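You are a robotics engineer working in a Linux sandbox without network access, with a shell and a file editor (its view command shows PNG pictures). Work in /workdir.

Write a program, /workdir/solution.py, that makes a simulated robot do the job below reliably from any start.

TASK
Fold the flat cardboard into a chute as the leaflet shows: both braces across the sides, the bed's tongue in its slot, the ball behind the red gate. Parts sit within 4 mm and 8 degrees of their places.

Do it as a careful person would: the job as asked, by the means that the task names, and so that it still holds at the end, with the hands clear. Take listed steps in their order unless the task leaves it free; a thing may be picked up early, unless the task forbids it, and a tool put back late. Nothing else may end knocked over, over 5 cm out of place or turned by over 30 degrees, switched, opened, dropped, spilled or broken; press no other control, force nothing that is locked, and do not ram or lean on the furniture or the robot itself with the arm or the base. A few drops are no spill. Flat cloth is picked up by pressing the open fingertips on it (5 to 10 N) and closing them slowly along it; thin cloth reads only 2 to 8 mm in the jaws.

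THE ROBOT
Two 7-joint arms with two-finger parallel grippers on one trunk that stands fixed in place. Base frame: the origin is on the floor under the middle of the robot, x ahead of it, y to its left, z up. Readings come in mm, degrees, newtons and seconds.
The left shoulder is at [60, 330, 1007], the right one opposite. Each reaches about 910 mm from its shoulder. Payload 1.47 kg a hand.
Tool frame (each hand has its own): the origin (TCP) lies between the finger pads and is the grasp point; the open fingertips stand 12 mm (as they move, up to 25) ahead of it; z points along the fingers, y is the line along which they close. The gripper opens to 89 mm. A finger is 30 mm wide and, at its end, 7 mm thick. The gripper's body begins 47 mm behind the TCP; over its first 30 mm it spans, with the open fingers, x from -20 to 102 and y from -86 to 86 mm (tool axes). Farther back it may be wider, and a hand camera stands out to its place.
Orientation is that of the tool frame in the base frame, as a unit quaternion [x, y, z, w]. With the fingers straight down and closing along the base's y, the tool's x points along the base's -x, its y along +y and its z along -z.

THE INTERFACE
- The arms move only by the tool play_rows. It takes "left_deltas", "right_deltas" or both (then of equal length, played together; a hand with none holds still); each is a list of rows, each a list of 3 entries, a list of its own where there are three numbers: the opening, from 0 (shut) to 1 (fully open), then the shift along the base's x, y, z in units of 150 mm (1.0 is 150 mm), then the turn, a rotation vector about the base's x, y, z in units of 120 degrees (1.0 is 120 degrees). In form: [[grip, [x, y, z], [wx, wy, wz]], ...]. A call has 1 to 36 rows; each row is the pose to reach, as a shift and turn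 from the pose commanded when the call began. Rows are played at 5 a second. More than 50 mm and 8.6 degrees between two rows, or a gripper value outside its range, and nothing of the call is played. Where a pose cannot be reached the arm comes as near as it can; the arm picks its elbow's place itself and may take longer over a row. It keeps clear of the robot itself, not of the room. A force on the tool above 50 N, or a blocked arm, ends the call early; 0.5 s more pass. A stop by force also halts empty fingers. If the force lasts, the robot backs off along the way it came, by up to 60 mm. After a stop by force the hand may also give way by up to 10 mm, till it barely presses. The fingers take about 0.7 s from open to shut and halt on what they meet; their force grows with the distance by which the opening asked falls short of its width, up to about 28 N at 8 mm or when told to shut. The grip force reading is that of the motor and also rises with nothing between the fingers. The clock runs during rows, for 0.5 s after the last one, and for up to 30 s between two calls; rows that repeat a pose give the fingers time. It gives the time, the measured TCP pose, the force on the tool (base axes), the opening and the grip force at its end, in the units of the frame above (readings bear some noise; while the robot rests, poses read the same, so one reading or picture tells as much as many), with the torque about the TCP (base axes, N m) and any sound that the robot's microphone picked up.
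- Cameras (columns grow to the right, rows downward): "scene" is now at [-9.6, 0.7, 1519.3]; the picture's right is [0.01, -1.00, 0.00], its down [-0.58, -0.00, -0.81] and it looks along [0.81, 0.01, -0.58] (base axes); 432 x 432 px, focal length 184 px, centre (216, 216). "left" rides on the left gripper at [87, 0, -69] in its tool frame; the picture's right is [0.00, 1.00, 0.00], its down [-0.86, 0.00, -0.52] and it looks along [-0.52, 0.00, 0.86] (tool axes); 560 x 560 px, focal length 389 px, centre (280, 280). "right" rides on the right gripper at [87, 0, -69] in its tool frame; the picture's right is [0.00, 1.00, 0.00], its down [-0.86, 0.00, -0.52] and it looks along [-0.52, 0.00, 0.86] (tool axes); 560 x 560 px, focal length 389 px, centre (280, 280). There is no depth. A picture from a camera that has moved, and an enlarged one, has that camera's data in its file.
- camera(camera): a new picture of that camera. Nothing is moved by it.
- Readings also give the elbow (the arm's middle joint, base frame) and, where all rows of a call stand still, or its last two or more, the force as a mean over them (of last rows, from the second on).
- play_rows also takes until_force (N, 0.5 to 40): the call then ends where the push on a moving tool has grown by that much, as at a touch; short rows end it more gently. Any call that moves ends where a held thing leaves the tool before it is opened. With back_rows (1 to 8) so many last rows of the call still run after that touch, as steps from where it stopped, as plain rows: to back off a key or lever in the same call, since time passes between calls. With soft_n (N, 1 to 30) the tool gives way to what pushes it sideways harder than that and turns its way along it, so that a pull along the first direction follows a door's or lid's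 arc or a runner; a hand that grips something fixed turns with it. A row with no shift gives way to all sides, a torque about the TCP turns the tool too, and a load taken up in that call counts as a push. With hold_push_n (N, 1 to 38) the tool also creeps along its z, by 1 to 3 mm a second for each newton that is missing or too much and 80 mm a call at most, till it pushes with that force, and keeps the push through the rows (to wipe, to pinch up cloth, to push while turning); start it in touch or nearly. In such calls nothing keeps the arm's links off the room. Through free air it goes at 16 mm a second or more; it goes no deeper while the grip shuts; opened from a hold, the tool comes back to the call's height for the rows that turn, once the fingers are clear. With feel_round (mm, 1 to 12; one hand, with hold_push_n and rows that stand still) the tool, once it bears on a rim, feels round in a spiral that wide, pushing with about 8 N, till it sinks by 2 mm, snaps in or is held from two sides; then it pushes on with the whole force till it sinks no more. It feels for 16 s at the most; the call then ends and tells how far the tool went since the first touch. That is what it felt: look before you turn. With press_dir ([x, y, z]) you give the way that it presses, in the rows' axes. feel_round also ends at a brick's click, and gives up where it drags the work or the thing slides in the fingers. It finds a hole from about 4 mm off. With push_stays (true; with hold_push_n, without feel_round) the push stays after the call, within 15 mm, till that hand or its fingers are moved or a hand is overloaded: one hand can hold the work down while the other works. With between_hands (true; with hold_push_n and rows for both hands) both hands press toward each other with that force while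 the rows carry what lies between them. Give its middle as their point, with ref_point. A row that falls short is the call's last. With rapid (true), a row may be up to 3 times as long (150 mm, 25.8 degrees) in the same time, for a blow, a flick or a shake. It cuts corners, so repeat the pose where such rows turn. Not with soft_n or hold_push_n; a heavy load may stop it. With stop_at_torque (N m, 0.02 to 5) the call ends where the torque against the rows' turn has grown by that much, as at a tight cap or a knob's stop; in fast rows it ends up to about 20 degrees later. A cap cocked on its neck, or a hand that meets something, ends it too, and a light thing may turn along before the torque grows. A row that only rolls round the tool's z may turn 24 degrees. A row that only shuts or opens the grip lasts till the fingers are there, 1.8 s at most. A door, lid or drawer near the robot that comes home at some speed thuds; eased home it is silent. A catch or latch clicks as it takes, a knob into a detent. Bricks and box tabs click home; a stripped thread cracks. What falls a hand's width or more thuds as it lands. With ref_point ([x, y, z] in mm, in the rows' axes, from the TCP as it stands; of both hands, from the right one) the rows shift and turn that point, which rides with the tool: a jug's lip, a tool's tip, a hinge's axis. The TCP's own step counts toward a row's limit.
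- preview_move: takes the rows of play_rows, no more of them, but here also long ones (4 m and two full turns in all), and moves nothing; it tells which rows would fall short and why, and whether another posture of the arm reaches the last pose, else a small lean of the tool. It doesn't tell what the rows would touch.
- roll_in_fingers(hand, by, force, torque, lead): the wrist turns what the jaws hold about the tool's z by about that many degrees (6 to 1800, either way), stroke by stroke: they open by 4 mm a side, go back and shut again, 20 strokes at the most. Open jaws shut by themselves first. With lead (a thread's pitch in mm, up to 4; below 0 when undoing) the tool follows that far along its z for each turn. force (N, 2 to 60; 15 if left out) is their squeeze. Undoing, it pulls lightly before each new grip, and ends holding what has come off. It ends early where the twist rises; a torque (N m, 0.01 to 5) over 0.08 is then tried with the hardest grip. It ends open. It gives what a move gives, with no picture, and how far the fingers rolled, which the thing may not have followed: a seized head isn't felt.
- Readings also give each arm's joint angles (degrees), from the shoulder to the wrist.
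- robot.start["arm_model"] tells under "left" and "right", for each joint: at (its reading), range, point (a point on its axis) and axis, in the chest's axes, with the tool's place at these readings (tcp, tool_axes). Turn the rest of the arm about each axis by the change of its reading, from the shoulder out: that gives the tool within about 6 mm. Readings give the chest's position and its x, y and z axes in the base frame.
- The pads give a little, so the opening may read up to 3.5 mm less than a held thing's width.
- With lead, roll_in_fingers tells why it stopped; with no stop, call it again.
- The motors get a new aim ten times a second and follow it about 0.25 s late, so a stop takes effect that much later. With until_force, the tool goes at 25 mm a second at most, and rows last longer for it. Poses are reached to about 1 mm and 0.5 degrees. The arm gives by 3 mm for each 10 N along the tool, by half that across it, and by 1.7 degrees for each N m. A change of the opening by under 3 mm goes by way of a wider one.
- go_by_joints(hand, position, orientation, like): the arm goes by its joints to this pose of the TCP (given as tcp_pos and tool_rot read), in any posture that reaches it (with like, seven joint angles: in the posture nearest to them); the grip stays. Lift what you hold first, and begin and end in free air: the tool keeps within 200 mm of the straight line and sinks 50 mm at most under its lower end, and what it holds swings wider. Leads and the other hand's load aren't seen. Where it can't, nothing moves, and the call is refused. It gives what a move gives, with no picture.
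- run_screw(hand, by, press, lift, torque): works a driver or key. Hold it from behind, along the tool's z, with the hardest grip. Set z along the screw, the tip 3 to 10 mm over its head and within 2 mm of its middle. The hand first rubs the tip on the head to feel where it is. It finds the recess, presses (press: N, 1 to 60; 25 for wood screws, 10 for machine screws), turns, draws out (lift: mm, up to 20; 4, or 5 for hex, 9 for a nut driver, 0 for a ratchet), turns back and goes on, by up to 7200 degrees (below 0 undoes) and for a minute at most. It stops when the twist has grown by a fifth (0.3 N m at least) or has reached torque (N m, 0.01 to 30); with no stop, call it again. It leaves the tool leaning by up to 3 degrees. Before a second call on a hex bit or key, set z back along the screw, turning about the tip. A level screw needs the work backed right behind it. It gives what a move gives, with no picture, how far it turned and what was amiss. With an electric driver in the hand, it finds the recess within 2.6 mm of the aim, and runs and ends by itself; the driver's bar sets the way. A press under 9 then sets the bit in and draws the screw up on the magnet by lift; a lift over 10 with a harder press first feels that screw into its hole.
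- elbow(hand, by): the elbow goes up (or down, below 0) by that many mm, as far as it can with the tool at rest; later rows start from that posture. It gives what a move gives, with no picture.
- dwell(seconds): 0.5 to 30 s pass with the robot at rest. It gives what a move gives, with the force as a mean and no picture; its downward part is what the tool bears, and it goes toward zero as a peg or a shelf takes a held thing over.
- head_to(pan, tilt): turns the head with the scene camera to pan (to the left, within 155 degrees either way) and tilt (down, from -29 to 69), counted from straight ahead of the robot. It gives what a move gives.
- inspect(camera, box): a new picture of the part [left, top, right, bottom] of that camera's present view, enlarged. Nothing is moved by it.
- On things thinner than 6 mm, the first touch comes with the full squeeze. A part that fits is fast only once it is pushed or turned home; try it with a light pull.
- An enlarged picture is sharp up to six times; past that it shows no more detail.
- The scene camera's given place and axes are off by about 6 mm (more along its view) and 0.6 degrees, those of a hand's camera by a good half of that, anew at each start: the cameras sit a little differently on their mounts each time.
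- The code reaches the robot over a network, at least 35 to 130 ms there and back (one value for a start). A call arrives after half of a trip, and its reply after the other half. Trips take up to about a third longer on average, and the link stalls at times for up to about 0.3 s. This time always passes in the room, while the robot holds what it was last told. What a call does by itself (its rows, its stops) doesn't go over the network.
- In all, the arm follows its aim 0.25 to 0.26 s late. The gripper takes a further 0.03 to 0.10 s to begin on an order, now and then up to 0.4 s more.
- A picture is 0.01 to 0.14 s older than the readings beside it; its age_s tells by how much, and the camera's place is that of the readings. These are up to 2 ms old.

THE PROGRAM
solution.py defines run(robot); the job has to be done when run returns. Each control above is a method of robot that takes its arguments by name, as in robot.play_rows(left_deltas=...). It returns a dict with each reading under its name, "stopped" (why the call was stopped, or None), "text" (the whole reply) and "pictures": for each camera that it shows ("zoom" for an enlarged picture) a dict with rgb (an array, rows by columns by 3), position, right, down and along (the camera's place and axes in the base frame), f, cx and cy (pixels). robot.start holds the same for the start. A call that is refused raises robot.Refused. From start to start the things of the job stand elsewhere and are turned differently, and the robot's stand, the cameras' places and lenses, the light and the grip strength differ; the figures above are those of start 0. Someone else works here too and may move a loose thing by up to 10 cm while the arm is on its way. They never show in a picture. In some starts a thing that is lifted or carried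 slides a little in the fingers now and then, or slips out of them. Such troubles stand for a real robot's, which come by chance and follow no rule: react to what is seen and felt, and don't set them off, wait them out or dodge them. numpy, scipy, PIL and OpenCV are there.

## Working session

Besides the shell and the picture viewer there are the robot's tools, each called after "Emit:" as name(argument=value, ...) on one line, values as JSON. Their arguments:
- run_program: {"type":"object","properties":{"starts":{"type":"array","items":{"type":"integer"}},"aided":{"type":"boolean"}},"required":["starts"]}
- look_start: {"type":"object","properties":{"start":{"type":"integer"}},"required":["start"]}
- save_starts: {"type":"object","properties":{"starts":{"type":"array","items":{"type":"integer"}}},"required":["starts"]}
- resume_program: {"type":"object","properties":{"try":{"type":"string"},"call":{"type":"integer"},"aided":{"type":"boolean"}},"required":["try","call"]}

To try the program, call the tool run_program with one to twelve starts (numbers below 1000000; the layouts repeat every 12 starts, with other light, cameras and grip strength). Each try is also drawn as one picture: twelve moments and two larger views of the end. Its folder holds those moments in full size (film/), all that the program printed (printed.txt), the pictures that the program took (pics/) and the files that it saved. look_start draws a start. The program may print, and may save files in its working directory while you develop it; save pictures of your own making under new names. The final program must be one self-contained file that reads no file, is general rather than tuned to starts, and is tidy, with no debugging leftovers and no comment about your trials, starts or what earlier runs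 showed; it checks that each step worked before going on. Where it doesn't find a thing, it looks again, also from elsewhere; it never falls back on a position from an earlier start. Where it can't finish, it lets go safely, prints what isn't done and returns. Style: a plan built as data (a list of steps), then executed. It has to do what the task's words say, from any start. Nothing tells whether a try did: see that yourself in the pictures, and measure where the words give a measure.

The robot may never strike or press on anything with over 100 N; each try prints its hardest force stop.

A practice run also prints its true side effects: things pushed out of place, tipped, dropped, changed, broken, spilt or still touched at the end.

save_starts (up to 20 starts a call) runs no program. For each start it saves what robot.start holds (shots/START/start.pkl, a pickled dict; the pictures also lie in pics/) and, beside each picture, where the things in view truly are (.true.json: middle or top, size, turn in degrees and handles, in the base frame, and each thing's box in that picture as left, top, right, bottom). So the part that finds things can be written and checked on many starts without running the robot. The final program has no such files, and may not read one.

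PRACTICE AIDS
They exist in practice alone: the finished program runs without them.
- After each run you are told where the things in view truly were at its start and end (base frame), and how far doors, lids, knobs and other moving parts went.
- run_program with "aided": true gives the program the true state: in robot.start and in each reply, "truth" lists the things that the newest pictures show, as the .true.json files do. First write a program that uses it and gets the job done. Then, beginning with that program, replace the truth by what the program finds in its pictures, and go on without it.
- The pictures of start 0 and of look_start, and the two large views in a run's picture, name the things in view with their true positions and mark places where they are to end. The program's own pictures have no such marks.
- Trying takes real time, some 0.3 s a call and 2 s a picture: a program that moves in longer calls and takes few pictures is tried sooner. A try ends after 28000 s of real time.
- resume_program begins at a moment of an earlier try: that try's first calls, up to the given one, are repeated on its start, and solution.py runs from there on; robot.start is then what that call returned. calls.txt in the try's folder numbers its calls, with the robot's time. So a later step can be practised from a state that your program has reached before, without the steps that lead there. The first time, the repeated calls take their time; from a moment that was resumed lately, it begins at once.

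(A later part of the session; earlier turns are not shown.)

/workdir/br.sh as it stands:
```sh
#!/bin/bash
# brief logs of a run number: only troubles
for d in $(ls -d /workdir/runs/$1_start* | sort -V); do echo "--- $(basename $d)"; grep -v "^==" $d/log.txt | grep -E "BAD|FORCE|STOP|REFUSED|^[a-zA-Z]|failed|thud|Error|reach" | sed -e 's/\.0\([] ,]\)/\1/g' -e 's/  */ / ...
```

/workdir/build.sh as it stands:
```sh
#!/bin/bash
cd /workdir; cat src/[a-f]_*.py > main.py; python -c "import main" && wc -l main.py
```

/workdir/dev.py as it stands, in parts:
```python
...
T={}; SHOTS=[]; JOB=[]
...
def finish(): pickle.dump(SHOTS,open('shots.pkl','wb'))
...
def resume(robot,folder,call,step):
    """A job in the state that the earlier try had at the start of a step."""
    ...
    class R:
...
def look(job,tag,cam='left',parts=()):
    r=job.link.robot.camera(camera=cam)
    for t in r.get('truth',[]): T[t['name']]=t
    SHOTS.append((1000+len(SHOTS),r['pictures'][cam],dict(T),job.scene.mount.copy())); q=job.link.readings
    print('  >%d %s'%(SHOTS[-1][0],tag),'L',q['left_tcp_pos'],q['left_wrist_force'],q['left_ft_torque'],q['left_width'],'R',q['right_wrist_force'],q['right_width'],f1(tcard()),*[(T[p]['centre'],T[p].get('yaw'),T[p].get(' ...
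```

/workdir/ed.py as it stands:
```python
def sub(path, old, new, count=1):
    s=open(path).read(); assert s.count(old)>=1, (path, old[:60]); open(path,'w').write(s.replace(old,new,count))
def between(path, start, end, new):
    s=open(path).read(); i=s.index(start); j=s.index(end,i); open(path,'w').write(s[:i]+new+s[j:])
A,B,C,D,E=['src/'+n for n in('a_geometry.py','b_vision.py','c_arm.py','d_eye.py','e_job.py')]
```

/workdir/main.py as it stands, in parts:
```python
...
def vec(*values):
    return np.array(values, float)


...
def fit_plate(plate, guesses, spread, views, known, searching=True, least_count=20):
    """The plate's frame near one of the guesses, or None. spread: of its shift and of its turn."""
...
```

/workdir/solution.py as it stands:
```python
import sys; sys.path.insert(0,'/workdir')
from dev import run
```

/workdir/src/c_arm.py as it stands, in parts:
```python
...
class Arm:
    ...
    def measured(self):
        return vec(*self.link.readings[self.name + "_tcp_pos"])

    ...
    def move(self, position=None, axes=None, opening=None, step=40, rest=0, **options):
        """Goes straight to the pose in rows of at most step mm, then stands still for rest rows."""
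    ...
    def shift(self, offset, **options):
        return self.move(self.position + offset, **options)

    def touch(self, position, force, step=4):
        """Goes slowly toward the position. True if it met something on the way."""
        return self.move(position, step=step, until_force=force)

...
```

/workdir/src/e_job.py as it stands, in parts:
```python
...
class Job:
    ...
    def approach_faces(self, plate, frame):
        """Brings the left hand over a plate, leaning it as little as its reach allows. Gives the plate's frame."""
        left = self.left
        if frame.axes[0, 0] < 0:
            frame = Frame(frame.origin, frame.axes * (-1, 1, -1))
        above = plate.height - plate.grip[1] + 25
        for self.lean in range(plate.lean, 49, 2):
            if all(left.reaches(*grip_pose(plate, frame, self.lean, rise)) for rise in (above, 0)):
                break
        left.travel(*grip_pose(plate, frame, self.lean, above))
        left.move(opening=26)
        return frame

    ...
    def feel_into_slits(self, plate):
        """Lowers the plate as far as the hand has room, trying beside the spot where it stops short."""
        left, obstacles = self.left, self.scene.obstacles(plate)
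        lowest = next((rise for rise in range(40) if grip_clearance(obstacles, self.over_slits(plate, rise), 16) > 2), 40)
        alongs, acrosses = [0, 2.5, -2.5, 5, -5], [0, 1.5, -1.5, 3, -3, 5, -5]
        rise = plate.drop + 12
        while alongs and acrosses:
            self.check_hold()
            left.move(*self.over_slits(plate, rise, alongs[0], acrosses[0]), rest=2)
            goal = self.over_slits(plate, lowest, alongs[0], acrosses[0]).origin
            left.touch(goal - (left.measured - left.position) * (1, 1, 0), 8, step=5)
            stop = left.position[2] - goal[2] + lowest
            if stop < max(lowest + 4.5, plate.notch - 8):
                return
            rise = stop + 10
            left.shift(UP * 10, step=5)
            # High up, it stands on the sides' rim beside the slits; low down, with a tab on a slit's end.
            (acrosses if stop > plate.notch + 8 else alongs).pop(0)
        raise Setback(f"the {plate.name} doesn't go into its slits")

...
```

Emit:
run_program(starts=[9,15,25,32], aided=true)

```text
start 9: the program ran to its end; ended at 600 s after 331 calls; force stops 0; side effects: none; picture: runs/059_start9/film.png
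truly, at the start (base frame, mm): fold-up chute middle [649.0, 67.0, 741.0], turned -92.0 degrees; tall brace middle [705.0, -220.0, 785.0], turned 9.0 degrees; low brace middle [699.0, -150.0, 767.0], turned 9.0 degrees; red gate middle [571.0, -171.0, 784.0], turned 9.0 degrees; orange ball middle [587.0, -239.0, 771.0], turned -81.0 degrees; fold-up chute near side middle [580.0, 95.0, 741.0], turned to 0.0 degrees (shut 90.0, open 0.0); yellow towel middle [625.0, -461.0, 768.0]; small parts board middle [641.0, -195.0, 751.0], turned -81.0 degrees; fold-up chute back wall middle [655.0, 240.0, 741.0], turned to -0.0 degrees (shut 90.0, open 0.0); fold-up chute far side middle [720.0, 89.0, 741.0], turned to 0.0 degrees (shut 90.0, open 0.0)
truly, at the end (base frame, mm): fold-up chute middle [564.0, 149.0, 741.0], turned -92.0 degrees; tall brace middle [567.0, 249.0, 776.0], turned -2.0 degrees; low brace middle [563.0, 138.0, 758.0], turned -2.0 degrees; red gate middle [566.0, 203.0, 837.0], turned -2.0 degrees; orange ball middle [563.0, 226.0, 833.0], turned -16.0 degrees; fold-up chute near side middle [536.0, 174.0, 783.0], turned to 89.6 degrees (shut 90.0, open 0.0); fold-up chute long bed middle [564.0, 156.0, 785.0], turned to 107.9 degrees (shut 109.0, open 0.0); fold-up chute far side middle [593.0, 173.0, 783.0], turned to 89.1 degrees (shut 90.0, open 0.0); fold-up chute back wall middle [568.0, 278.0, 784.0], turned to 91.0 degrees (shut 90.0, open 0.0)
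truly, parts that move: fold-up chute near side turns from 90 (shut) to 0 (open) degrees: 0 at the start, 0 to 121.9 on the way, 89.6 at the end; fold-up chute back wall turns from 90 (shut) to 0 (open) degrees: -0 at the start, -0 to 112.2 on the way, 91 at the end; fold-up chute far side turns from 90 (shut) to 0 (open) degrees: 0 at the start, 0 to 123.4 on the way, 89.1 at the end; fold-up chute long bed turns from 109 (shut) to 0 (open) degrees: 0 at the start, -2 to 108.1 on the way, 107.9 at the end

start 15: the program ran to its end; ended at 763 s after 415 calls; force stops 0; side effects: none; picture: runs/059_start15/film.png
truly, at the start (base frame, mm): fold-up chute middle [591.0, 131.0, 741.0], turned -109.0 degrees; tall brace middle [729.0, -140.0, 785.0], turned -1.0 degrees; low brace middle [735.0, -70.0, 767.0], turned -1.0 degrees; red gate middle [605.0, -69.0, 784.0], turned -1.0 degrees; orange ball middle [609.0, -139.0, 771.0], turned -95.0 degrees; fold-up chute near side middle [533.0, 176.0, 741.0], turned to 0.0 degrees (shut 90.0, open 0.0); yellow towel middle [575.0, -361.0, 768.0]; small parts board middle [670.0, -104.0, 751.0], turned -91.0 degrees; fold-up chute far side middle [665.0, 132.0, 741.0], turned to 0.0 degrees (shut 90.0, open 0.0)
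truly, at the end (base frame, mm): fold-up chute middle [562.0, 239.0, 741.0], turned -92.0 degrees; tall brace middle [566.0, 338.0, 776.0], turned -2.0 degrees; low brace middle [562.0, 228.0, 758.0], turned -2.0 degrees; red gate middle [564.0, 293.0, 837.0], turned -2.0 degrees; orange ball middle [564.0, 316.0, 833.0], turned -37.0 degrees; fold-up chute near side middle [535.0, 264.0, 783.0], turned to 89.8 degrees (shut 90.0, open 0.0); fold-up chute long bed middle [562.0, 246.0, 785.0], turned to 107.2 degrees (shut 109.0, open 0.0); fold-up chute far side middle [592.0, 263.0, 783.0], turned to 88.8 degrees (shut 90.0, open 0.0); fold-up chute back wall middle [566.0, 368.0, 784.0], turned to 91.6 degrees (shut 90.0, open 0.0); yellow towel middle [575.0, -361.0, 768.0]
truly, parts that move: fold-up chute near side turns from 90 (shut) to 0 (open) degrees: 0 at the start, 0 to 123.7 on the way, 89.8 at the end; fold-up chute far side turns from 90 (shut) to 0 (open) degrees: 0 at the start, 0 to 123.7 on the way, 88.8 at the end; fold-up chute back wall turns from 90 (shut) to 0 (open) degrees: -0 at the start, -0 to 112.1 on the way, 91.6 at the end; fold-up chute long bed turns from 109 (shut) to 0 (open) degrees: 0 at the start, -2 to 107.3 on the way, 107.2 at the end

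start 25: the program ran to its end; ended at 620 s after 334 calls; force stops 0; side effects: none; picture: runs/059_start25/film.png
truly, at the start (base frame, mm): fold-up chute middle [626.0, 145.0, 741.0], turned -93.0 degrees; tall brace middle [699.0, -169.0, 785.0], turned 1.0 degrees; low brace middle [702.0, -99.0, 767.0], turned 1.0 degrees; red gate middle [572.0, -102.0, 784.0], turned 1.0 degrees; orange ball middle [492.0, -241.0, 761.0], turned 120.0 degrees; fold-up chute near side middle [557.0, 174.0, 741.0], turned to 0.0 degrees (shut 90.0, open 0.0); fold-up chute back wall middle [636.0, 317.0, 741.0], turned to -0.0 degrees (shut 90.0, open 0.0); fold-up chute far side middle [697.0, 166.0, 741.0], turned to 0.0 degrees (shut 90.0, open 0.0); yellow towel middle [575.0, -411.0, 768.0]; fold-up chute long bed middle [645.0, 487.0, 741.0], turned to 0.0 degrees (shut 109.0, open 0.0); small parts board middle [638.0, -136.0, 751.0], turned -89.0 degrees
truly, at the end (base frame, mm): fold-up chute middle [562.0, 216.0, 741.0], turned -90.0 degrees; tall brace middle [561.0, 317.0, 776.0], turned 0.0 degrees; low brace middle [562.0, 206.0, 758.0], turned 0.0 degrees; red gate middle [560.0, 270.0, 837.0], turned 0.0 degrees; orange ball middle [554.0, 293.0, 833.0], turned -100.0 degrees; fold-up chute near side middle [532.0, 241.0, 783.0], turned to 88.2 degrees (shut 90.0, open 0.0); fold-up chute long bed middle [562.0, 224.0, 785.0], turned to 107.9 degrees (shut 109.0, open 0.0); fold-up chute far side middle [589.0, 241.0, 783.0], turned to 90.4 degrees (shut 90.0, open 0.0); fold-up chute back wall middle [562.0, 346.0, 784.0], turned to 90.9 degrees (shut 90.0, open 0.0); yellow towel middle [575.0, -411.0, 768.0]
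truly, parts that move: fold-up chute near side turns from 90 (shut) to 0 (open) degrees: 0 at the start, 0 to 122 on the way, 88.2 at the end; fold-up chute back wall turns from 90 (shut) to 0 (open) degrees: -0 at the start, -0 to 112.1 on the way, 90.9 at the end; fold-up chute far side turns from 90 (shut) to 0 (open) degrees: 0 at the start, 0 to 121.6 on the way, 90.4 at the end; fold-up chute long bed turns from 109 (shut) to 0 (open) degrees: 0 at the start, -2.1 to 108 on the way, 107.9 at the end

start 32: the program ran to its end; ended at 620 s after 342 calls; force stops 0; side effects: none; picture: runs/059_start32/film.png
truly, at the start (base frame, mm): fold-up chute middle [601.0, 202.0, 741.0], turned -109.0 degrees; tall brace middle [612.0, -120.0, 785.0], turned -4.0 degrees; low brace middle [621.0, -50.0, 767.0], turned -4.0 degrees; red gate middle [491.0, -42.0, 784.0], turned -4.0 degrees; orange ball middle [492.0, -113.0, 771.0], turned -94.0 degrees; fold-up chute near side middle [543.0, 247.0, 741.0], turned to 0.0 degrees (shut 90.0, open 0.0); fold-up chute far side middle [676.0, 203.0, 741.0], turned to 0.0 degrees (shut 90.0, open 0.0); fold-up chute back wall middle [656.0, 365.0, 741.0], turned to -0.0 degrees (shut 90.0, open 0.0); chute leaflet middle [884.0, 193.0, 873.0], turned -93.0 degrees; small parts board middle [554.0, -81.0, 751.0], turned -94.0 degrees; yellow towel middle [525.0, -361.0, 768.0]; fold-up chute long bed middle [711.0, 526.0, 741.0], turned to 0.0 degrees (shut 109.0, open 0.0)
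truly, at the end (base frame, mm): fold-up chute middle [558.0, 257.0, 741.0], turned -92.0 degrees; tall brace middle [561.0, 357.0, 776.0], turned -1.0 degrees; low brace middle [558.0, 246.0, 758.0], turned -2.0 degrees; red gate middle [559.0, 311.0, 837.0], turned -2.0 degrees; orange ball middle [560.0, 334.0, 833.0], turned -38.0 degrees; fold-up chute near side middle [530.0, 282.0, 783.0], turned to 88.9 degrees (shut 90.0, open 0.0); fold-up chute long bed middle [558.0, 264.0, 785.0], turned to 107.8 degrees (shut 109.0, open 0.0); fold-up chute far side middle [587.0, 281.0, 783.0], turned to 89.8 degrees (shut 90.0, open 0.0); fold-up chute back wall middle [562.0, 386.0, 784.0], turned to 91.1 degrees (shut 90.0, open 0.0); yellow towel middle [525.0, -361.0, 768.0]; chute leaflet middle [884.0, 193.0, 873.0], turned -93.0 degrees
truly, parts that move: fold-up chute near side turns from 90 (shut) to 0 (open) degrees: 0 at the start, 0 to 121 on the way, 88.9 at the end; fold-up chute far side turns from 90 (shut) to 0 (open) degrees: 0 at the start, 0 to 124.8 on the way, 89.8 at the end; fold-up chute back wall turns from 90 (shut) to 0 (open) degrees: -0 at the start, -0 to 112 on the way, 91.1 at the end; fold-up chute long bed turns from 109 (shut) to 0 (open) degrees: 0 at the start, -2.1 to 108 on the way, 107.8 at the end
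```

```bash
cd /workdir; ./br.sh 059 150 20; for s in 9 15 25 32; do grep -A60 "fit the tall" runs/059_start$s/log.txt >/dev/null; sed -n '/fit the tall/,$p' runs/059_start$s/log.txt | grep -E "touch left" | awk '{printf "%s %s%s%s | ",$4,$6,$7,$8}'; echo; done
```

```text
--- 059_start9
 STOP #29 stopped in row 3 (left hand): the held thing left the tool; the commanded pose is now the measured one
 #29 play failed left miss [-5.3 4 -28.6] F [0.7, 0.1, -1.1] joints [10.5, 32.6, -0.6, 107.5, 0.7, 40.1, 9.5]
 ! #271 left hand out of reach, approached as far as the arm can: row 2 (row 2: the arm is stretched; short by 18 mm and 0 degrees)
 #271 play failed left miss [-0.9 1.7 -33.9] F [0, -0.4, -0.5] joints [44.3, 71.1, 0.9, 24.5, -1.1, 84.5, 53.4]
fit the red gate: the left hand fell short
The chute is built and the ball is behind its gate.
--- 059_start15
slide the cardboard within reach: the check failed
 STOP #160 stopped in row 20 (left hand): the held thing left the tool; the commanded pose is now the measured one
 ! #160 heard: thud
 #160 play failed left miss [-0.6 0.5 -1.4] F [-0.2, 0, -0.2] joints [2.9, 11.1, -4.7, 121, 3.3, 28.1, -4.9]
fit the tall brace: stopped in row 20 (left hand): the held thing left the tool; the commanded pose is now the measured one
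 #175 fit_plate [753.3 -127 770.3 -17 2.3 -2 0] tall brace err [59.3 -428 29.3] s0.15 n14 BAD
 #181 fit_plate [565.7 346.3 773.1 -0.1 8.7 -0 0] tall brace err [-128.3 45.3 32.1] s0.00 n0 BAD
Do lay_out left [694.5 268.2 741.5] up [0. 1. 0.] nz 1.00 w67
 #208 fit_plate [748.7 -126.5 770.5 -17.3 -0.1 -0.7 0] tall brace err [188.7 -176.5 29.5] s0.14 n13 BAD
Do hand_over tall brace [560.4 18 741.5] up [-0. 1. 0.] nz 1.00 w67
The chute is built and the ball is behind its gate.
--- 059_start25
 ! #196 left hand out of reach, approached as far as the arm can: row 3 (row 3: the arm is stretched; short by 18 mm and 0 degrees)
 #196 play failed left miss [-1.7 1.2 -17.4] F [0, 0.1, 0.2] joints [37.3, 74.6, -2.4, 21.2, -7.9, 72.4, 39.6]
fit the low brace: the left hand fell short
The chute is built and the ball is behind its gate.
--- 059_start32
slide the cardboard within reach: the check failed
The chute is built and the ball is behind its gate.
True [-0.71.128.9] | False [1.3-0.20.2] | True [0.6-0.87.4] | False [0.40.7-0.0] | True [1.0-0.77.3] | True [0.8-0.631.2] | False [-0.20.8-0.5] | True [1.2-0.07.4] | False [-0.30.00.4] | 
False [-0.50.3-0.5] | True [-0.2-0.24.6] | True [0.00.69.6] | False [0.10.90.2] | True [0.5-0.37.2] | False [-0.60.50.1] | True [0.00.47.5] | True [-0.30.133.0] | False [0.4-0.90.5] | True [0.2-0.17.4] | False [0.00.20.4] | 
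True [1.60.363.5] | True [-1.50.163.7] | False [-1.4-2.10.4] | True [1.2-0.27.4] | False [-0.10.8-0.1] | True [0.4-0.47.2] | True [0.5-0.131.3] | False [-0.30.40.5] | True [1.30.27.3] | True [-0.1-0.21.9] | 
False [0.70.80.5] | True [0.30.87.5] | False [0.00.00.7] | True [0.8-1.47.0] | True [0.30.431.6] | True [-0.30.520.6] | True [-0.0-0.620.4] | False [1.41.15.4] | True [0.4-1.07.3] | False [0.70.0-0.3] | 
```

```bash
cd /workdir && python - <<'EOF'
from ed import *
sub(E,'''for rise in (above, 0)):''','''for rise in (85, 0)):''')
sub(E,'range(plate.lean, 49, 2)','range(plate.lean, 51, 2)')
sub(E,'[0, 1.5, -1.5, 3, -3, 5, -5]','[0, 1, -1, 2, -2, 3.5, -3.5, 5, -5]')
sub('dev.py','DROP=0','DROP=1')
EOF
./build.sh
```

```text
1578 main.py
```

Emit:
run_program(starts=[0,2,4,5,7,9,10,11], aided=true)

```text
start 0: the simulator could not run this start; take another

start 2: the simulator could not run this start; take another

start 4: the simulator could not run this start; take another

start 5: the simulator could not run this start; take another

start 7: the simulator could not run this start; take another

start 9: the simulator could not run this start; take another

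start 10: the simulator could not run this start; take another

start 11: the simulator could not run this start; take another
```

```bash
cd /workdir; ls -la runs | tail -12; ls runs/060* 2>/dev/null | head; df -h . /tmp | cat; du -sh runs; free -g; python -c "import solution; print('ok')"
```

```text
drwxr-xr-x   4 agent agent 4096 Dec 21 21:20 058_start30
drwxr-xr-x   4 agent agent 4096 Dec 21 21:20 058_start31
drwxr-xr-x   4 agent agent 4096 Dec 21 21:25 058_start32
drwxr-xr-x   4 agent agent 4096 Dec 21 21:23 058_start9
drwxr-xr-x   4 agent agent 4096 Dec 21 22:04 059_start15
drwxr-xr-x   4 agent agent 4096 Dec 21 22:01 059_start25
drwxr-xr-x   4 agent agent 4096 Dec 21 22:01 059_start32
drwxr-xr-x   4 agent agent 4096 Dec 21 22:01 059_start9
drwxr-xr-x   4 agent agent 4096 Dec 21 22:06 060_start0
drwxr-xr-x   4 agent agent 4096 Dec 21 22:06 060_start10
drwxr-xr-x   4 agent agent 4096 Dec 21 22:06 060_start4
drwxr-xr-x   4 agent agent 4096 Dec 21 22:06 060_start9
runs/060_start0:
log.txt
pics
printed.txt
solution.py

runs/060_start10:
log.txt
pics
printed.txt
Filesystem      Size  Used Avail Use% Mounted on
/dev/vda        252G  5.1G   77G   7% /
/dev/vda        252G  5.1G   77G   7% /
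3.7G	runs
               total        used        free      shared  buff/cache   available
Mem:               3           0           3           0           0           3
Swap:              0           0           0
ok
```

```bash
cd /workdir && for s in 0 4 9 10; do echo "-- $s"; tail -3 runs/060_start$s/log.txt | cut -c1-200; tail -3 runs/060_start$s/printed.txt; ls runs/060_start$s/pics | wc -l; done; ps aux --sort=-%mem | head -5 | cut -c1-150
```

```text
-- 0
== #0 t=0 find the cardboard and the parts
6
-- 4
== #0 t=0 find the cardboard and the parts
6
-- 9
== #0 t=0 find the cardboard and the parts
6
-- 10
== #0 t=0 find the cardboard and the parts
6
USER       PID %CPU %MEM    VSZ   RSS TTY      STAT START   TIME COMMAND
root         1  0.5  0.3  67988 13196 ?        S<Ll 16:44   1:50 /process_api --firecracker-init --addr 0.0.0.0:2024 --max-ws-buffer-size 32768 --bloc
agent      776  0.0  0.1   6112  5080 ?        Ss   16:44   0:00 bash /dev/fd/3
agent     7383  0.0  0.1   7112  4216 ?        R    22:06   0:00 ps aux --sort=-%mem
```

Emit:
run_program(starts=[12,14,16,17], aided=true)

```text
start 12: the program ran to its end; ended at 528 s after 309 calls; force stops 0; side effects: none; picture: runs/061_start12/film.png
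truly, at the start (base frame, mm): fold-up chute middle [684.0, 202.0, 741.0], turned -98.0 degrees; tall brace middle [709.0, -68.0, 785.0], turned -2.0 degrees; low brace middle [717.0, 2.0, 767.0], turned -2.0 degrees; red gate middle [587.0, 7.0, 784.0], turned -2.0 degrees; orange ball middle [589.0, -63.0, 771.0], turned -92.0 degrees; small parts board middle [651.0, -31.0, 751.0], turned -92.0 degrees; fold-up chute near side middle [619.0, 235.0, 741.0], turned to 0.0 degrees (shut 90.0, open 0.0); yellow towel middle [625.0, -311.0, 768.0]; fold-up chute far side middle [757.0, 217.0, 741.0], turned to 0.0 degrees (shut 90.0, open 0.0)
truly, at the end (base frame, mm): fold-up chute middle [547.0, 320.0, 769.0], turned -91.0 degrees; tall brace middle [606.0, 158.0, 743.0], turned 0.0 degrees; orange ball middle [588.0, -64.0, 771.0], turned -92.0 degrees; fold-up chute near side middle [572.0, 344.0, 824.0], turned to 61.6 degrees (shut 90.0, open 0.0); small parts board middle [650.0, -32.0, 751.0], turned -92.0 degrees; fold-up chute far side middle [596.0, 344.0, 741.0], turned to 76.0 degrees (shut 90.0, open 0.0); fold-up chute back wall middle [570.0, 487.0, 773.0], turned to 27.4 degrees (shut 90.0, open 0.0); yellow towel middle [625.0, -311.0, 768.0]; chute leaflet middle [958.0, 264.0, 873.0], turned -103.0 degrees
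truly, parts that move: fold-up chute near side turns from 90 (shut) to 0 (open) degrees: 0 at the start, 0 to 123.4 on the way, 61.6 at the end; fold-up chute far side turns from 90 (shut) to 0 (open) degrees: 0 at the start, 0 to 124.8 on the way, 76 at the end; fold-up chute back wall turns from 90 (shut) to 0 (open) degrees: -0 at the start, -0 to 74.2 on the way, 27.4 at the end; fold-up chute long bed turns from 109 (shut) to 0 (open) degrees: 0 at the start, -2.5 to 1.8 on the way, -1.4 at the end

start 14: the program ran to its end; ended at 1025 s after 531 calls; force stops 0; side effects: none; picture: runs/061_start14/film.png
truly, at the start (base frame, mm): fold-up chute middle [604.0, 121.0, 741.0], turned -102.0 degrees; tall brace middle [710.0, -177.0, 785.0], turned -6.0 degrees; low brace middle [723.0, -108.0, 767.0], turned -6.0 degrees; red gate middle [594.0, -94.0, 784.0], turned -6.0 degrees; orange ball middle [591.0, -164.0, 771.0], turned -96.0 degrees; fold-up chute near side middle [540.0, 159.0, 741.0], turned to 0.0 degrees (shut 90.0, open 0.0); fold-up chute back wall middle [639.0, 290.0, 741.0], turned to -0.0 degrees (shut 90.0, open 0.0); fold-up chute far side middle [677.0, 131.0, 741.0], turned to 0.0 degrees (shut 90.0, open 0.0); yellow towel middle [575.0, -411.0, 768.0]; fold-up chute long bed middle [674.0, 457.0, 741.0], turned to 0.0 degrees (shut 109.0, open 0.0); small parts board middle [655.0, -136.0, 751.0], turned -96.0 degrees
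truly, at the end (base frame, mm): fold-up chute middle [464.0, 62.0, 741.0], turned -117.0 degrees; tall brace middle [610.0, -12.0, 746.0], turned -14.0 degrees; low brace middle [727.0, -106.0, 767.0], turned -8.0 degrees; red gate middle [603.0, -88.0, 784.0], turned -8.0 degrees; orange ball middle [841.0, -463.0, 761.0], turned -111.0 degrees; fold-up chute far side middle [520.0, 61.0, 776.0], turned to 56.6 degrees (shut 90.0, open 0.0); fold-up chute near side middle [432.0, 106.0, 778.0], turned to 61.9 degrees (shut 90.0, open 0.0); small parts board middle [658.0, -131.0, 751.0], turned -98.0 degrees; fold-up chute back wall middle [541.0, 212.0, 759.0], turned to 24.7 degrees (shut 90.0, open 0.0); fold-up chute long bed middle [612.0, 351.0, 828.0], turned to -1.3 degrees (shut 109.0, open 0.0); yellow towel middle [575.0, -411.0, 768.0]; blue t-shirt middle [930.0, -182.0, 771.0]
truly, parts that move: fold-up chute near side turns from 90 (shut) to 0 (open) degrees: 0 at the start, 0 to 118.3 on the way, 61.9 at the end; fold-up chute back wall turns from 90 (shut) to 0 (open) degrees: -0 at the start, -0 to 71.6 on the way, 24.7 at the end; fold-up chute far side turns from 90 (shut) to 0 (open) degrees: 0 at the start, 0 to 124.6 on the way, 56.6 at the end; fold-up chute long bed turns from 109 (shut) to 0 (open) degrees: 0 at the start, -2.4 to 6.2 on the way, -1.3 at the end

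start 16: the program ran to its end; ended at 1782 s after 955 calls; force stops 0; side effects: none; picture: runs/061_start16/film.png
truly, at the start (base frame, mm): fold-up chute middle [558.0, 240.0, 741.0], turned -93.0 degrees; tall brace middle [611.0, -71.0, 785.0], turned -3.0 degrees; low brace middle [620.0, -1.0, 767.0], turned -3.0 degrees; red gate middle [490.0, 6.0, 784.0], turned -3.0 degrees; orange ball middle [491.0, -64.0, 771.0], turned -93.0 degrees; fold-up chute near side middle [490.0, 269.0, 741.0], turned to 0.0 degrees (shut 90.0, open 0.0); fold-up chute far side middle [629.0, 261.0, 741.0], turned to 0.0 degrees (shut 90.0, open 0.0); fold-up chute back wall middle [568.0, 413.0, 741.0], turned to -0.0 degrees (shut 90.0, open 0.0); yellow towel middle [525.0, -311.0, 768.0]; small parts board middle [553.0, -33.0, 751.0], turned -93.0 degrees; chute leaflet middle [863.0, 252.0, 873.0], turned -81.0 degrees; fold-up chute long bed middle [578.0, 582.0, 741.0], turned to 0.0 degrees (shut 109.0, open 0.0)
truly, at the end (base frame, mm): fold-up chute middle [575.0, 306.0, 741.0], turned -92.0 degrees; tall brace middle [579.0, 406.0, 776.0], turned -2.0 degrees; low brace middle [575.0, 295.0, 758.0], turned -2.0 degrees; red gate middle [578.0, 360.0, 837.0], turned -2.0 degrees; orange ball middle [578.0, 383.0, 832.0], turned -36.0 degrees; fold-up chute near side middle [548.0, 331.0, 783.0], turned to 90.6 degrees (shut 90.0, open 0.0); fold-up chute long bed middle [575.0, 315.0, 785.0], turned to 108.8 degrees (shut 109.0, open 0.0); fold-up chute far side middle [605.0, 329.0, 783.0], turned to 88.1 degrees (shut 90.0, open 0.0); fold-up chute back wall middle [579.0, 436.0, 784.0], turned to 90.1 degrees (shut 90.0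, open 0.0); yellow towel middle [525.0, -311.0, 768.0]; chute leaflet middle [863.0, 252.0, 873.0], turned -81.0 degrees
truly, parts that move: fold-up chute near side turns from 90 (shut) to 0 (open) degrees: 0 at the start, 0 to 125.4 on the way, 90.6 at the end; fold-up chute far side turns from 90 (shut) to 0 (open) degrees: 0 at the start, 0 to 122.9 on the way, 88.1 at the end; fold-up chute back wall turns from 90 (shut) to 0 (open) degrees: -0 at the start, -0 to 112.2 on the way, 90.1 at the end; fold-up chute long bed turns from 109 (shut) to 0 (open) degrees: 0 at the start, -2.2 to 108.9 on the way, 108.8 at the end

start 17: the program ran to its end; ended at 931 s after 496 calls; force stops 0; side effects: none; picture: runs/061_start17/film.png
truly, at the start (base frame, mm): fold-up chute middle [643.0, 167.0, 741.0], turned -95.0 degrees; tall brace middle [751.0, -122.0, 785.0], turned 0.0 degrees; low brace middle [756.0, -52.0, 767.0], turned 0.0 degrees; red gate middle [626.0, -53.0, 784.0], turned 0.0 degrees; orange ball middle [631.0, -123.0, 771.0], turned -90.0 degrees; fold-up chute near side middle [576.0, 198.0, 741.0], turned to 0.0 degrees (shut 90.0, open 0.0); yellow towel middle [575.0, -361.0, 768.0]; small parts board middle [691.0, -88.0, 751.0], turned -90.0 degrees; fold-up chute back wall middle [658.0, 339.0, 741.0], turned to -0.0 degrees (shut 90.0, open 0.0); fold-up chute far side middle [715.0, 186.0, 741.0], turned to 0.0 degrees (shut 90.0, open 0.0)
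truly, at the end (base frame, mm): fold-up chute middle [561.0, 258.0, 741.0], turned -92.0 degrees; tall brace middle [565.0, 359.0, 776.0], turned -2.0 degrees; low brace middle [560.0, 248.0, 758.0], turned -2.0 degrees; red gate middle [562.0, 312.0, 837.0], turned -2.0 degrees; orange ball middle [558.0, 336.0, 833.0], turned -42.0 degrees; fold-up chute near side middle [533.0, 284.0, 783.0], turned to 88.8 degrees (shut 90.0, open 0.0); fold-up chute long bed middle [561.0, 267.0, 785.0], turned to 108.4 degrees (shut 109.0, open 0.0); fold-up chute far side middle [590.0, 282.0, 783.0], turned to 90.0 degrees (shut 90.0, open 0.0); fold-up chute back wall middle [566.0, 388.0, 784.0], turned to 90.5 degrees (shut 90.0, open 0.0); yellow towel middle [575.0, -361.0, 768.0]
truly, parts that move: fold-up chute near side turns from 90 (shut) to 0 (open) degrees: 0 at the start, 0 to 120.9 on the way, 88.8 at the end; fold-up chute back wall turns from 90 (shut) to 0 (open) degrees: -0 at the start, -0 to 112.2 on the way, 90.5 at the end; fold-up chute far side turns from 90 (shut) to 0 (open) degrees: 0 at the start, 0 to 125.4 on the way, 90 at the end; fold-up chute long bed turns from 109 (shut) to 0 (open) degrees: 0 at the start, -2.1 to 108.4 on the way, 108.4 at the end
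```

```bash
cd /workdir && cat > br.sh <<'EOF'
#!/bin/bash
# brief logs of a run number: only troubles
for d in $(ls -d /workdir/runs/$1_start$4* | sort -V); do echo "--- $(basename $d)"; grep -v "^==" $d/log.txt | grep -E "BAD|FORCE|STOP|REFUSED|^[a-zA-Z]|Error|reach|fit_plate.*err.*n[0-9]{3}" | grep -vE "dev drop|fit_plate.* s0\.[0-3].*BAD|^slide|^[a-z].*held thing" | sed -e 's/\.0\([] ,]\)/\1/g' -e 's/  */ /g' -e 's/; the commanded.*//' | cut -c1-${2:-150} | uniq | head -${3:-14}; done
EOF
./br.sh 061 150 45
```

```text
--- 061_start12
 #152 fit_plate [710.7 -68.2 785.5 -0 -0.1 0.2 0] tall brace err [1.7 -0.2 0.5] s0.99 n189
DEV DROP tall brace 0 [653.3 -66 839]
fit the tall brace: the tall brace doesn't go into its slits
 STOP #255 stopped in row 4 (right hand): the held thing left the tool
 #266 observe_card [558.7 322.9 -91.1 102.5 57.6 4.8 -8.1] err [11.7 2.9 -0.1 40.9 -18.4 -22.6 -6.7] s0.32 n249 BAD
 #275 observe_card [556.2 324 -92.4 169.6 59.8 -52.7 -5.1] err [9.2 4 -1.4 108 -16.2 -80.1 -3.7] s0.22 n176 BAD
fit the tall brace: the cardboard's folds can't be made out
 #281 observe_card [554.9 332.6 -96 102.2 58.6 52.9 -7.5] err [7.9 12.6 -5 40.6 -17.4 25.5 -6.1] s0.19 n148 BAD
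 #290 observe_card [558.6 331.6 -91.3 138.7 63.7 -51.4 -10.6] err [11.6 11.6 -0.3 77.1 -12.3 -78.8 -9.2] s0.11 n220 BAD
fit the tall brace: the cardboard's folds can't be made out
 #296 observe_card [558.2 325.8 -91 103.9 62.7 34.7 -19] err [11.2 5.8 -0 42.3 -13.3 7.3 -17.6] s0.34 n211 BAD
 #305 observe_card [556.6 333.1 -92.6 138.8 60.7 -49.4 14.3] err [9.6 13.1 -1.6 77.2 -15.3 -76.8 15.7] s0.22 n155 BAD
fit the tall brace: the cardboard's folds can't be made out
Not done: fit the tall brace; fit the low brace; fold the bed over and latch its tongue; fit the red gate; set the ball behind the gate; see that the 
--- 061_start14
 #152 fit_plate [709.4 -177.1 785.6 0.7 -0.1 0.2 0] tall brace err [-0.6 -0.1 0.6] s0.83 n173
DEV DROP tall brace 2 [558.1 313 924.4]
 #201 fit_plate [634.6 310.3 797.3 0.9 27.3 -2.1 8] tall brace err [-2.4 -0.7 1.3] s0.98 n157
Do lay_out left [619.3 311 767.6] up [ 0.5 -0. 0.9] nz -0.01 w3
 #232 fit_plate [541.3 -8.2 780.5 15 34.7 -20.2 4] tall brace err [-1.7 -0.2 0.5] s0.41 n120 BAD
fit the tall brace: the tall brace is not to be found
 #256 observe_card [498.2 130 -116.7 79.5 59.6 46.2 -23.7] err [33.2 68 0.3 17.6 -1.3 21.5 -22.4] s0.22 n124 BAD
 #285 fit_plate [542 -8.5 780.2 0.8 40.7 -63.4 1] tall brace err [-1 -0.5 0.2] s0.96 n214
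Do lay_out left [528.6 -38.8 775.4] up [0.4 0.9 0.1] nz 0.78 w3
 #310 fit_plate [546.1 -138 778.1 24.5 -5.6 11.9 6] tall brace err [-0.9 -1 1.1] s0.99 n262
Do lay_out right [513.5 -144 773.5] up [1. 0.2 0.1] nz 0.91 w68
 FORCE #320 right [-16.5, -7.2, 39.5]
fit the tall brace: the right hand fell short
 #350 fit_plate [551.4 -51.5 752 0.2 -0.2 3.8 0] tall brace err [-1.6 -0.5 2] s0.99 n288
 #350 fit_plate [551.5 -51.5 751.5 0 0 0 0] tall brace err [-1.5 -0.5 1.5] s0.99 n287
Do lay_out left [553.7 -85 751.5] up [-0.1 1. 0. ] nz 1.00 w67
 STOP #358 stopped in row 8 (left hand): the held thing left the tool
 #385 fit_plate [588.7 -47.2 754 -19.8 0.7 -4 0] tall brace err [-1.3 -0.2 2] s0.99 n280
Do drag_out tall brace [586.4 -78.6 765.3] up [ 0.1 0.9 -0.3] nz 0.94
 #406 fit_plate [626 4.5 743.3 1.4 -0.2 19.3 7] tall brace err [-1 -0.5 2.3] s1.00 n349
 #406 fit_plate [626.3 4.7 741.5 0 0 -0 0] tall brace err [-0.7 -0.3 0.5] s0.72 n315
Do lay_out left [611.8 -25.5 741.5] up [0.4 0.9 0. ] nz 1.00 w67
 STOP #413 stopped in row 4 (left hand): the held thing left the tool
 #440 fit_plate [611.3 -15.6 747.7 -6.6 0.3 -13.8 0] tall brace err [-0.7 -0.6 1.7] s0.99 n330
Do drag_out tall brace [603.3 -47.9 751.5] up [ 0.2 1. -0.1] nz 0.99
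 #461 fit_plate [611 -15.1 747.9 -6.8 0.3 -13.8 0] tall brace err [-1 -0.1 1.9] s0.97 n331
Do drag_out tall brace [603 -47.4 751.9] up [ 0.2 1. -0.1] nz 0.99
 #482 fit_plate [610.8 -14.5 747.7 -6.1 3.1 31.3 7] tall brace err [-1.2 -0.5 1.7] s0.99 n333
Do drag_out tall brace [602.9 -46.8 751.7] up [ 0.2 1. -0.1] nz 0.99
 #503 fit_plate [610 -13.6 747.8 -5.8 2.8 31.4 7] tall brace err [-1 -0.6 1.8] s0.99 n334
Do drag_out tall brace [602.1 -45.9 751.5] up [ 0.2 1. -0.1] nz 0.99
 #524 fit_plate [609.1 -12.8 747.7 -6 2.9 31.5 7] tall brace err [-1.9 -0.8 1.7] s0.98 n329
Do drag_out tall brace [601.4 -45.1 751.6] up [ 0.2 1. -0.1] nz 0.99
fit the tall brace: the tall brace can't be taken up
Not done: fit the tall brace; fit the low brace; fold the bed over and latch its tongue; fit the red gate; set the ball behind the gate; see that the 
--- 061_start16
 #152 fit_plate [611.2 -70.8 787.2 -0 0.1 -0 0] tall brace err [0.2 0.2 2.2] s0.95 n184
DEV DROP tall brace 1 [569.1 28.6 879.3]
 #188 fit_plate [608.3 57.7 749.3 -7.9 -1.6 -29.6 1] tall brace err [1.3 -0.3 1.3] s0.99 n345
Do drag_out tall brace [617.2 25.7 753.7] up [-0.3 0.9 -0.1] nz 0.99
 #212 fit_plate [608.2 58.1 749.6 -7.6 1.5 15.4 0] tall brace err [1.2 -0.9 1.6] s0.99 n346
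Do drag_out tall brace [617.2 26.1 753.9] up [-0.3 1. -0.1] nz 0.99
 #233 fit_plate [608.6 58.6 749.3 -7.7 -1.4 -29.7 1] tall brace err [1.6 -0.4 1.3] s0.99 n344
Do drag_out tall brace [617.4 26.5 753.6] up [-0.3 1. -0.1] nz 0.99
 #254 fit_plate [608.7 59 749.1 -7.7 -1.4 -29.8 1] tall brace err [1.7 -0 1.1] s0.99 n343
Do drag_out tall brace [617.5 26.9 753.3] up [-0.3 1. -0.1] nz 0.99
 #275 fit_plate [608.9 59.3 749.7 -7.7 -1.2 -29.9 1] tall brace err [0.9 -0.7 1.7] s0.99 n344
Do drag_out tall brace [617.6 27.2 753.8] up [-0.3 1. -0.1] nz 0.99
fit the tall brace: the tall brace can't be taken up
 #308 fit_plate [609.5 59.3 749.1 -7.5 1.5 14.9 0] tall brace err [1.5 -0.7 1.1] s1.00 n346
Do drag_out tall brace [618.1 27.2 753.3] up [-0.3 1. -0.1] nz 0.99
 #329 fit_plate [609.4 59.6 749.4 -7.5 -1.6 -30.1 1] tall brace err [1.4 -0.4 1.4] s0.99 n346
Do drag_out tall brace [618 27.5 753.6] up [-0.3 1. -0.1] nz 0.99
 #350 fit_plate [609.7 59.8 749.4 -7.5 -1.4 -30.3 1] tall brace err [1.7 -0.2 1.4] s1.00 n344
Do drag_out tall brace [618.2 27.7 753.5] up [-0.2 1. -0.1] nz 0.99
 #371 fit_plate [609.6 60.2 749.4 -7.4 1.4 14.3 0] tall brace err [1.6 -0.8 1.4] s0.99 n345
Do drag_out tall brace [617.9 28 753.6] up [-0.2 1. -0.1] nz 0.99
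 #392 fit_plate [610 60.5 749.2 -7.4 1.4 14.3 0] tall brace err [1 -0.5 1.2] s0.99 n347
Do drag_out tall brace [618.2 28.3 753.4] up [-0.2 1. -0.1] nz 0.99
fit the tall brace: the tall brace can't be taken up
 #425 fit_plate [610.1 60.9 749.2 -7.4 1.6 14.2 0] tall brace err [1.1 -0.1 1.2] s0.99 n347
Do drag_out tall brace [618.4 28.7 753.4] up [-0.2 1. -0.1] nz 0.99
 #446 fit_plate [610.4 61.1 749.1 -7.5 -1.4 -30.8 1] tall brace err [1.4 -0.9 1.1] s0.99 n346
Do drag_out tall brace [618.6 28.8 753.2] up [-0.2 1. -0.1] nz 0.99
 #467 fit_plate [610.9 60.9 749.1 -7.3 1.5 13.8 0] tall brace err [1.9 -0.1 1.1] s0.99 n346
Do drag_out tall brace [618.9 28.7 753.3] up [-0.2 1. -0.1] nz 0.99
 #488 fit_plate [611 61.4 749.2 -7.3 1.5 13.8 0] tall brace err [1 -0.6 1.2] s0.99 n347
Do drag_out tall brace [619.1 29.1 753.4] up [-0.2 1. -0.1] nz 0.99
 #509 fit_plate [611.7 61.2 749.3 -7.4 1.6 13.7 0] tall brace err [1.7 -0.8 1.3] s0.99 n349
Do drag_out tall brace [619.7 28.9 753.4] up [-0.2 1. -0.1] nz 0.99
fit the tall brace: the tall brace can't be taken up
 #542 fit_plate [612 61.5 749.1 -7.3 1.4 13.7 0] tall brace err [1 -0.5 1.1] s0.99 n349
Do drag_out tall brace [620 29.2 753.3] up [-0.2 1. -0.1] nz 0.99
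 #563 fit_plate [612.1 61.7 749 -7.3 1.5 13.5 0] tall brace err [1.1 -0.3 2] s0.99 n348
Do drag_out tall brace [619.9 29.4 753.1] up [-0.2 1. -0.1] nz 0.99
 #584 fit_plate [680.8 129.4 743 1 0.4 2.9 0] tall brace err [1.8 -0.6 2] s1.00 n352
 #584 fit_plate [680.9 129.6 741.5 0 0 0 0] tall brace err [1.9 -0.4 0.5] s0.76 n325
Do lay_out left [682.6 96.2 741.5] up [-0.1 1. 0. ] nz 1.00 w67
 #611 fit_plate [561.1 117.2 742.6 0.9 0.5 -45.3 1] tall brace err [1.1 -0.8 1.6] s1.00 n355
 #611 fit_plate [561.2 117.2 741.5 0 0 0 0] tall brace err [1.2 -0.8 0.5] s0.90 n342
Do hand_over tall brace [561 83.7 741.5] up [0. 1. 0.] nz 1.00 w67
--- 061_start17
 #137 fit_plate [750.1 -123.2 786.9 -0.1 -0 0.1 0] tall brace err [-0.9 -1.2 1.9] s0.94 n189
DEV DROP tall brace 1 [648.1 212.5 896.8]
 #173 fit_plate [688.6 226.9 743 1 0.5 -3.6 0] tall brace err [-0.4 -1.1 2] s1.00 n348
 #173 fit_plate [688.8 227 741.5 0 0 0 0] tall brace err [-0.2 -1 0.5] s0.75 n320
Do lay_out left [686.7 193.6 741.5] up [0.1 1. 0. ] nz 1.00 w67
 #200 fit_plate [559.7 59.8 743.2 1 0.4 -0.2 0] tall brace err [-0.3 -1.2 2.2] s1.00 n355
 #200 fit_plate [559.8 59.9 741.5 0 0 0.1 0] tall brace err [-0.2 -1.1 0.5] s0.75 n324
Do hand_over tall brace [559.7 26.4 741.5] up [0. 1. 0.] nz 1.00 w67
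DEV DROP low brace 1 [722.8 60.8 879.2]
 #293 fit_plate [731.8 60.8 743.1 3.1 1.6 -46.3 1] low brace err [-1.2 -1.2 2.1] s1.00 n204
 #293 fit_plate [732 60.8 741.5 0 0 0.1 0] low brace err [-1 -1.2 0.5] s0.67 n183
Do lay_out left [731.6 45.8 741.5] up [0. 1. 0.] nz 1.00 w30
 #320 fit_plate [566 59.3 743.2 3.3 0.2 0.1 0] low brace err [-1 -1.7 2.2] s1.00 n205
 #320 fit_plate [566.1 59.4 741.5 0 0 0.1 0] low brace err [-0.9 -1.6 0.5] s0.67 n183
Do hand_over low brace [566.2 44.4 741.5] up [-0. 1. 0.] nz 1.00 w30
 #408 fit_plate [625.9 -56.4 783.9 -0.1 -0.2 0.5 0] red gate err [-0.1 -1.4 -0.1] s0.90 n113
DEV DROP red gate 0 [628.9 -56.5 848.7]
 #435 fit_plate [625.4 -57.4 783.7 -0.4 -0.2 0.5 0] red gate err [-0.6 -1.4 -0.3] s0.80 n104
The chute is built and the ball is behind its gate.
```

```bash
cd /workdir && sed -n '/DEV DROP/,/#266/p' runs/061_start12/log.txt | sed -e 's/\.0\([] ,]\)/\1/g' -e 's/  */ /g' | cut -c1-170 | head -50; sed -n '/#188 fit_plate/,/#212/p' runs/061_start16/log.txt | cut -c1-150 | head -8; grep -E "^(19[0-9]|18[89]) " runs/061_start16/calls.txt | cut -c1-220; head -3 runs/061_start16/calls.txt | cut -c1-200
```

```text
DEV DROP tall brace 0 [653.3 -66 839]
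fit the tall brace: dev drop
 #167 observe_card [558.6 316.7 -91 67.9 70.7 22.6 -2.6] err [1.6 -0.3 0 1.3 0 0.2 -0.7] s0.97 n518
 #170 confirm_card [559 316.4 -90.9 67.6 70.6 23.5 -3.3] err [2 -0.6 0.1 1 -0.1 1.1 -1.4] s1.00 n189
 #178 confirm_card [560.4 316.3 -90.9 90.5 89.9 23.7 -2.3] err [1.4 -0.7 0.1 0.3 -0 0.6 -0.4] s0.99 n222
 #180 touch left True left [1.5 0.1 77.9] w2.7
 #183 touch left True left [-1.2 0.4 76] w2.7
 #186 touch left True left [-3 1 76.4] w2.7
 #189 touch left True left [1.3 -0.1 75.5] w2.7
 #192 touch left True left [-1.9 -1.4 75.9] w2.8
 #195 touch left True left [-0.5 -0.9 74.5] w2.7
 #198 touch left True left [0.8 -0.3 75.5] w2.7
 #201 touch left True left [-0.4 1.1 74.8] w2.8
 #204 touch left True left [-4 -2.8 75.5] w2.8
fit the tall brace: the tall brace doesn't go into its slits
 #216 observe_card [559.7 319.2 -91 71.5 72.5 23 -1.7] err [1.7 0.2 0 1 0 -0.2 0.1] s0.96 n483
 #219 confirm_card [560.1 319.1 -90.9 71.4 72.5 23.8 -1.8] err [2.1 0.1 0.1 0.9 -0 0.6 0] s1.00 n200
 #227 confirm_card [567.8 319.2 -94 90.7 87.7 24.8 -2.4] err [1.8 -0.8 -0 0.4 -0.2 0.9 -0.6] s1.00 n220
 #229 touch left True left [-1.4 0.5 77.8] w3.5
 #232 touch left True left [2.2 0.2 76.2] w2.7
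 #235 touch left True left [-1 0 75.2] w3.1
 #238 touch left True left [-1 -1.2 70.5] w3.1
 #241 touch left True left [-1.6 -1.9 70.8] w3.1
 #244 touch left True left [1.6 2.8 70.3] w2.7
 #247 touch left True left [-3.6 -3 70.6] w3.3
 #250 touch left True left [2.4 1.7 70.6] w3.6
 #253 touch left True left [-1.4 -3.4 70.7] w3.3
fit the tall brace: the tall brace doesn't go into its slits
 STOP #255 stopped in row 4 (right hand): the held thing left the tool; the commanded pose is now the measured one
 #255 play failed left miss [0.8 1.9 -71] F [-0.7, 1.8, 1.5] joints [-4.6, -4.1, -8.5, 142.4, 13.2, 23.2, -28.6]
 #266 observe_card [558.7 322.9 -91.1 102.5 57.6 4.8 -8.1] err [11.7 2.9 -0.1 40.9 -18.4 -22.6 -6.7] s0.32 n249 BAD
  #188 fit_plate [608.3 57.7 749.3 -7.9 -1.6 -29.6 1.0] tall brace err [1.3 -0.3 1.3] s0.99 n345
Do drag_out tall brace [617.2 25.7 753.7] up [-0.3  0.9 -0.1] nz 0.99
  #193 touch right True left [-0.5 -0.1 15.7] w0.0
  #200 find_board [554.0 -33.7 -3.3]  s1.00 n82
  #200 fit_plate [628.5 -60.5 772.6 -16.1 11.7 -6.4 0.0] tall brace err [21.5 -119.5 24.6] s0.15 n14 BAD
  #200 fit_ball [492.3 -70.8 764.7] err [1.3 -6.8 -6.3] s0.93 n28
  #212 fit_plate [608.2 58.1 749.6 -7.6 1.5 15.4 0.0] tall brace err [1.2 -0.9 1.6] s0.99 n346
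188 357.7 s camera
189 364.6 s go_by_joints
190 366.3 s go_by_joints
191 369.8 s go_by_joints
192 370.6 s play_rows
193 375.4 s play_rows
194 378.3 s play_rows
195 379.9 s play_rows
196 381.1 s play_rows
197 385.5 s go_by_joints
198 388.6 s go_by_joints
199 389.7 s dwell
1 3.7 s go_by_joints
2 5.1 s go_by_joints
3 6.5 s go_by_joints
```

```bash
cd /workdir && cp solution.py sol_dev.py && cat > x4.py <<'EOF'
from dev import *
def run(robot):
    job=resume(robot,'061_start16',192,6); R=job.right
    try:
        p0=R.position.copy(); look(job,'start','right',['tall brace'])
        for op,force,step in ((0,3,4),(0,8,4),(25,3,4),(25,8,4),(0,8,1.5),(25,15,3)):
            c=np.array(T['tall brace']['centre'],float); R.move(c+M.UP*60,opening=op)
            R.touch(c+M.UP*10,2.5,step=8); z=R.measured[2]
            R.move(rest=2,hold_push_n=force,press_dir=[0,0,-1])
            R.shift(M.vec(0,12,0),step=step,hold_push_n=force,press_dir=[0,0,-1]); print(op,force,z,R.measured,job.link.readings['right_wrist_force'])
            R.shift(M.UP*30,step=6); look(job,'after','right',['tall brace'])
    finally: finish()
EOF
printf "import sys; sys.path.insert(0,'/workdir')\nfrom x4 import run\n" > solution.py
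```

```text
(no output)
```

Emit:
resume_program(try="061_start16", call=192, aided=true)

```text
start 16: the program ran to its end; ended at 412 s after 37 calls; force stops 0; side effects: none; picture: runs/062_start16/film.png
truly, at the start (base frame, mm): fold-up chute middle [558.0, 240.0, 741.0], turned -93.0 degrees; tall brace middle [611.0, -71.0, 785.0], turned -3.0 degrees; low brace middle [620.0, -1.0, 767.0], turned -3.0 degrees; red gate middle [490.0, 6.0, 784.0], turned -3.0 degrees; orange ball middle [491.0, -64.0, 771.0], turned -93.0 degrees; fold-up chute near side middle [490.0, 269.0, 741.0], turned to 0.0 degrees (shut 90.0, open 0.0); fold-up chute far side middle [629.0, 261.0, 741.0], turned to 0.0 degrees (shut 90.0, open 0.0); fold-up chute back wall middle [568.0, 413.0, 741.0], turned to -0.0 degrees (shut 90.0, open 0.0); yellow towel middle [525.0, -311.0, 768.0]; small parts board middle [553.0, -33.0, 751.0], turned -93.0 degrees; chute leaflet middle [863.0, 252.0, 873.0], turned -81.0 degrees; fold-up chute long bed middle [578.0, 582.0, 741.0], turned to 0.0 degrees (shut 109.0, open 0.0)
truly, at the end (base frame, mm): fold-up chute middle [559.0, 312.0, 741.0], turned -91.0 degrees; tall brace middle [619.0, 56.0, 747.0], turned -3.0 degrees; low brace middle [620.0, -1.0, 767.0], turned -3.0 degrees; red gate middle [490.0, 6.0, 784.0], turned -3.0 degrees; orange ball middle [491.0, -64.0, 771.0], turned -93.0 degrees; small parts board middle [553.0, -32.0, 751.0], turned -93.0 degrees; fold-up chute far side middle [602.0, 336.0, 781.0], turned to 69.1 degrees (shut 90.0, open 0.0); fold-up chute near side middle [515.0, 338.0, 780.0], turned to 66.9 degrees (shut 90.0, open 0.0); chute leaflet middle [863.0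, 252.0, 873.0], turned -81.0 degrees; blue t-shirt middle [880.0, -82.0, 771.0]; fold-up chute back wall middle [563.0, 481.0, 759.0], turned to 23.5 degrees (shut 90.0, open 0.0); fold-up chute long bed middle [567.0, 639.0, 824.0], turned to -1.4 degrees (shut 109.0, open 0.0); yellow towel middle [525.0, -311.0, 768.0]; red sock middle [855.0, -287.0, 743.0]
truly, parts that move: fold-up chute near side turns from 90 (shut) to 0 (open) degrees: 0 at the start, 0 to 123.1 on the way, 66.9 at the end; fold-up chute far side turns from 90 (shut) to 0 (open) degrees: 0 at the start, 0 to 122.5 on the way, 69.1 at the end; fold-up chute back wall turns from 90 (shut) to 0 (open) degrees: -0 at the start, -0 to 69.9 on the way, 23.5 at the end; fold-up chute long bed turns from 109 (shut) to 0 (open) degrees: 0 at the start, -2.6 to 8.4 on the way, -1.4 at the end
```

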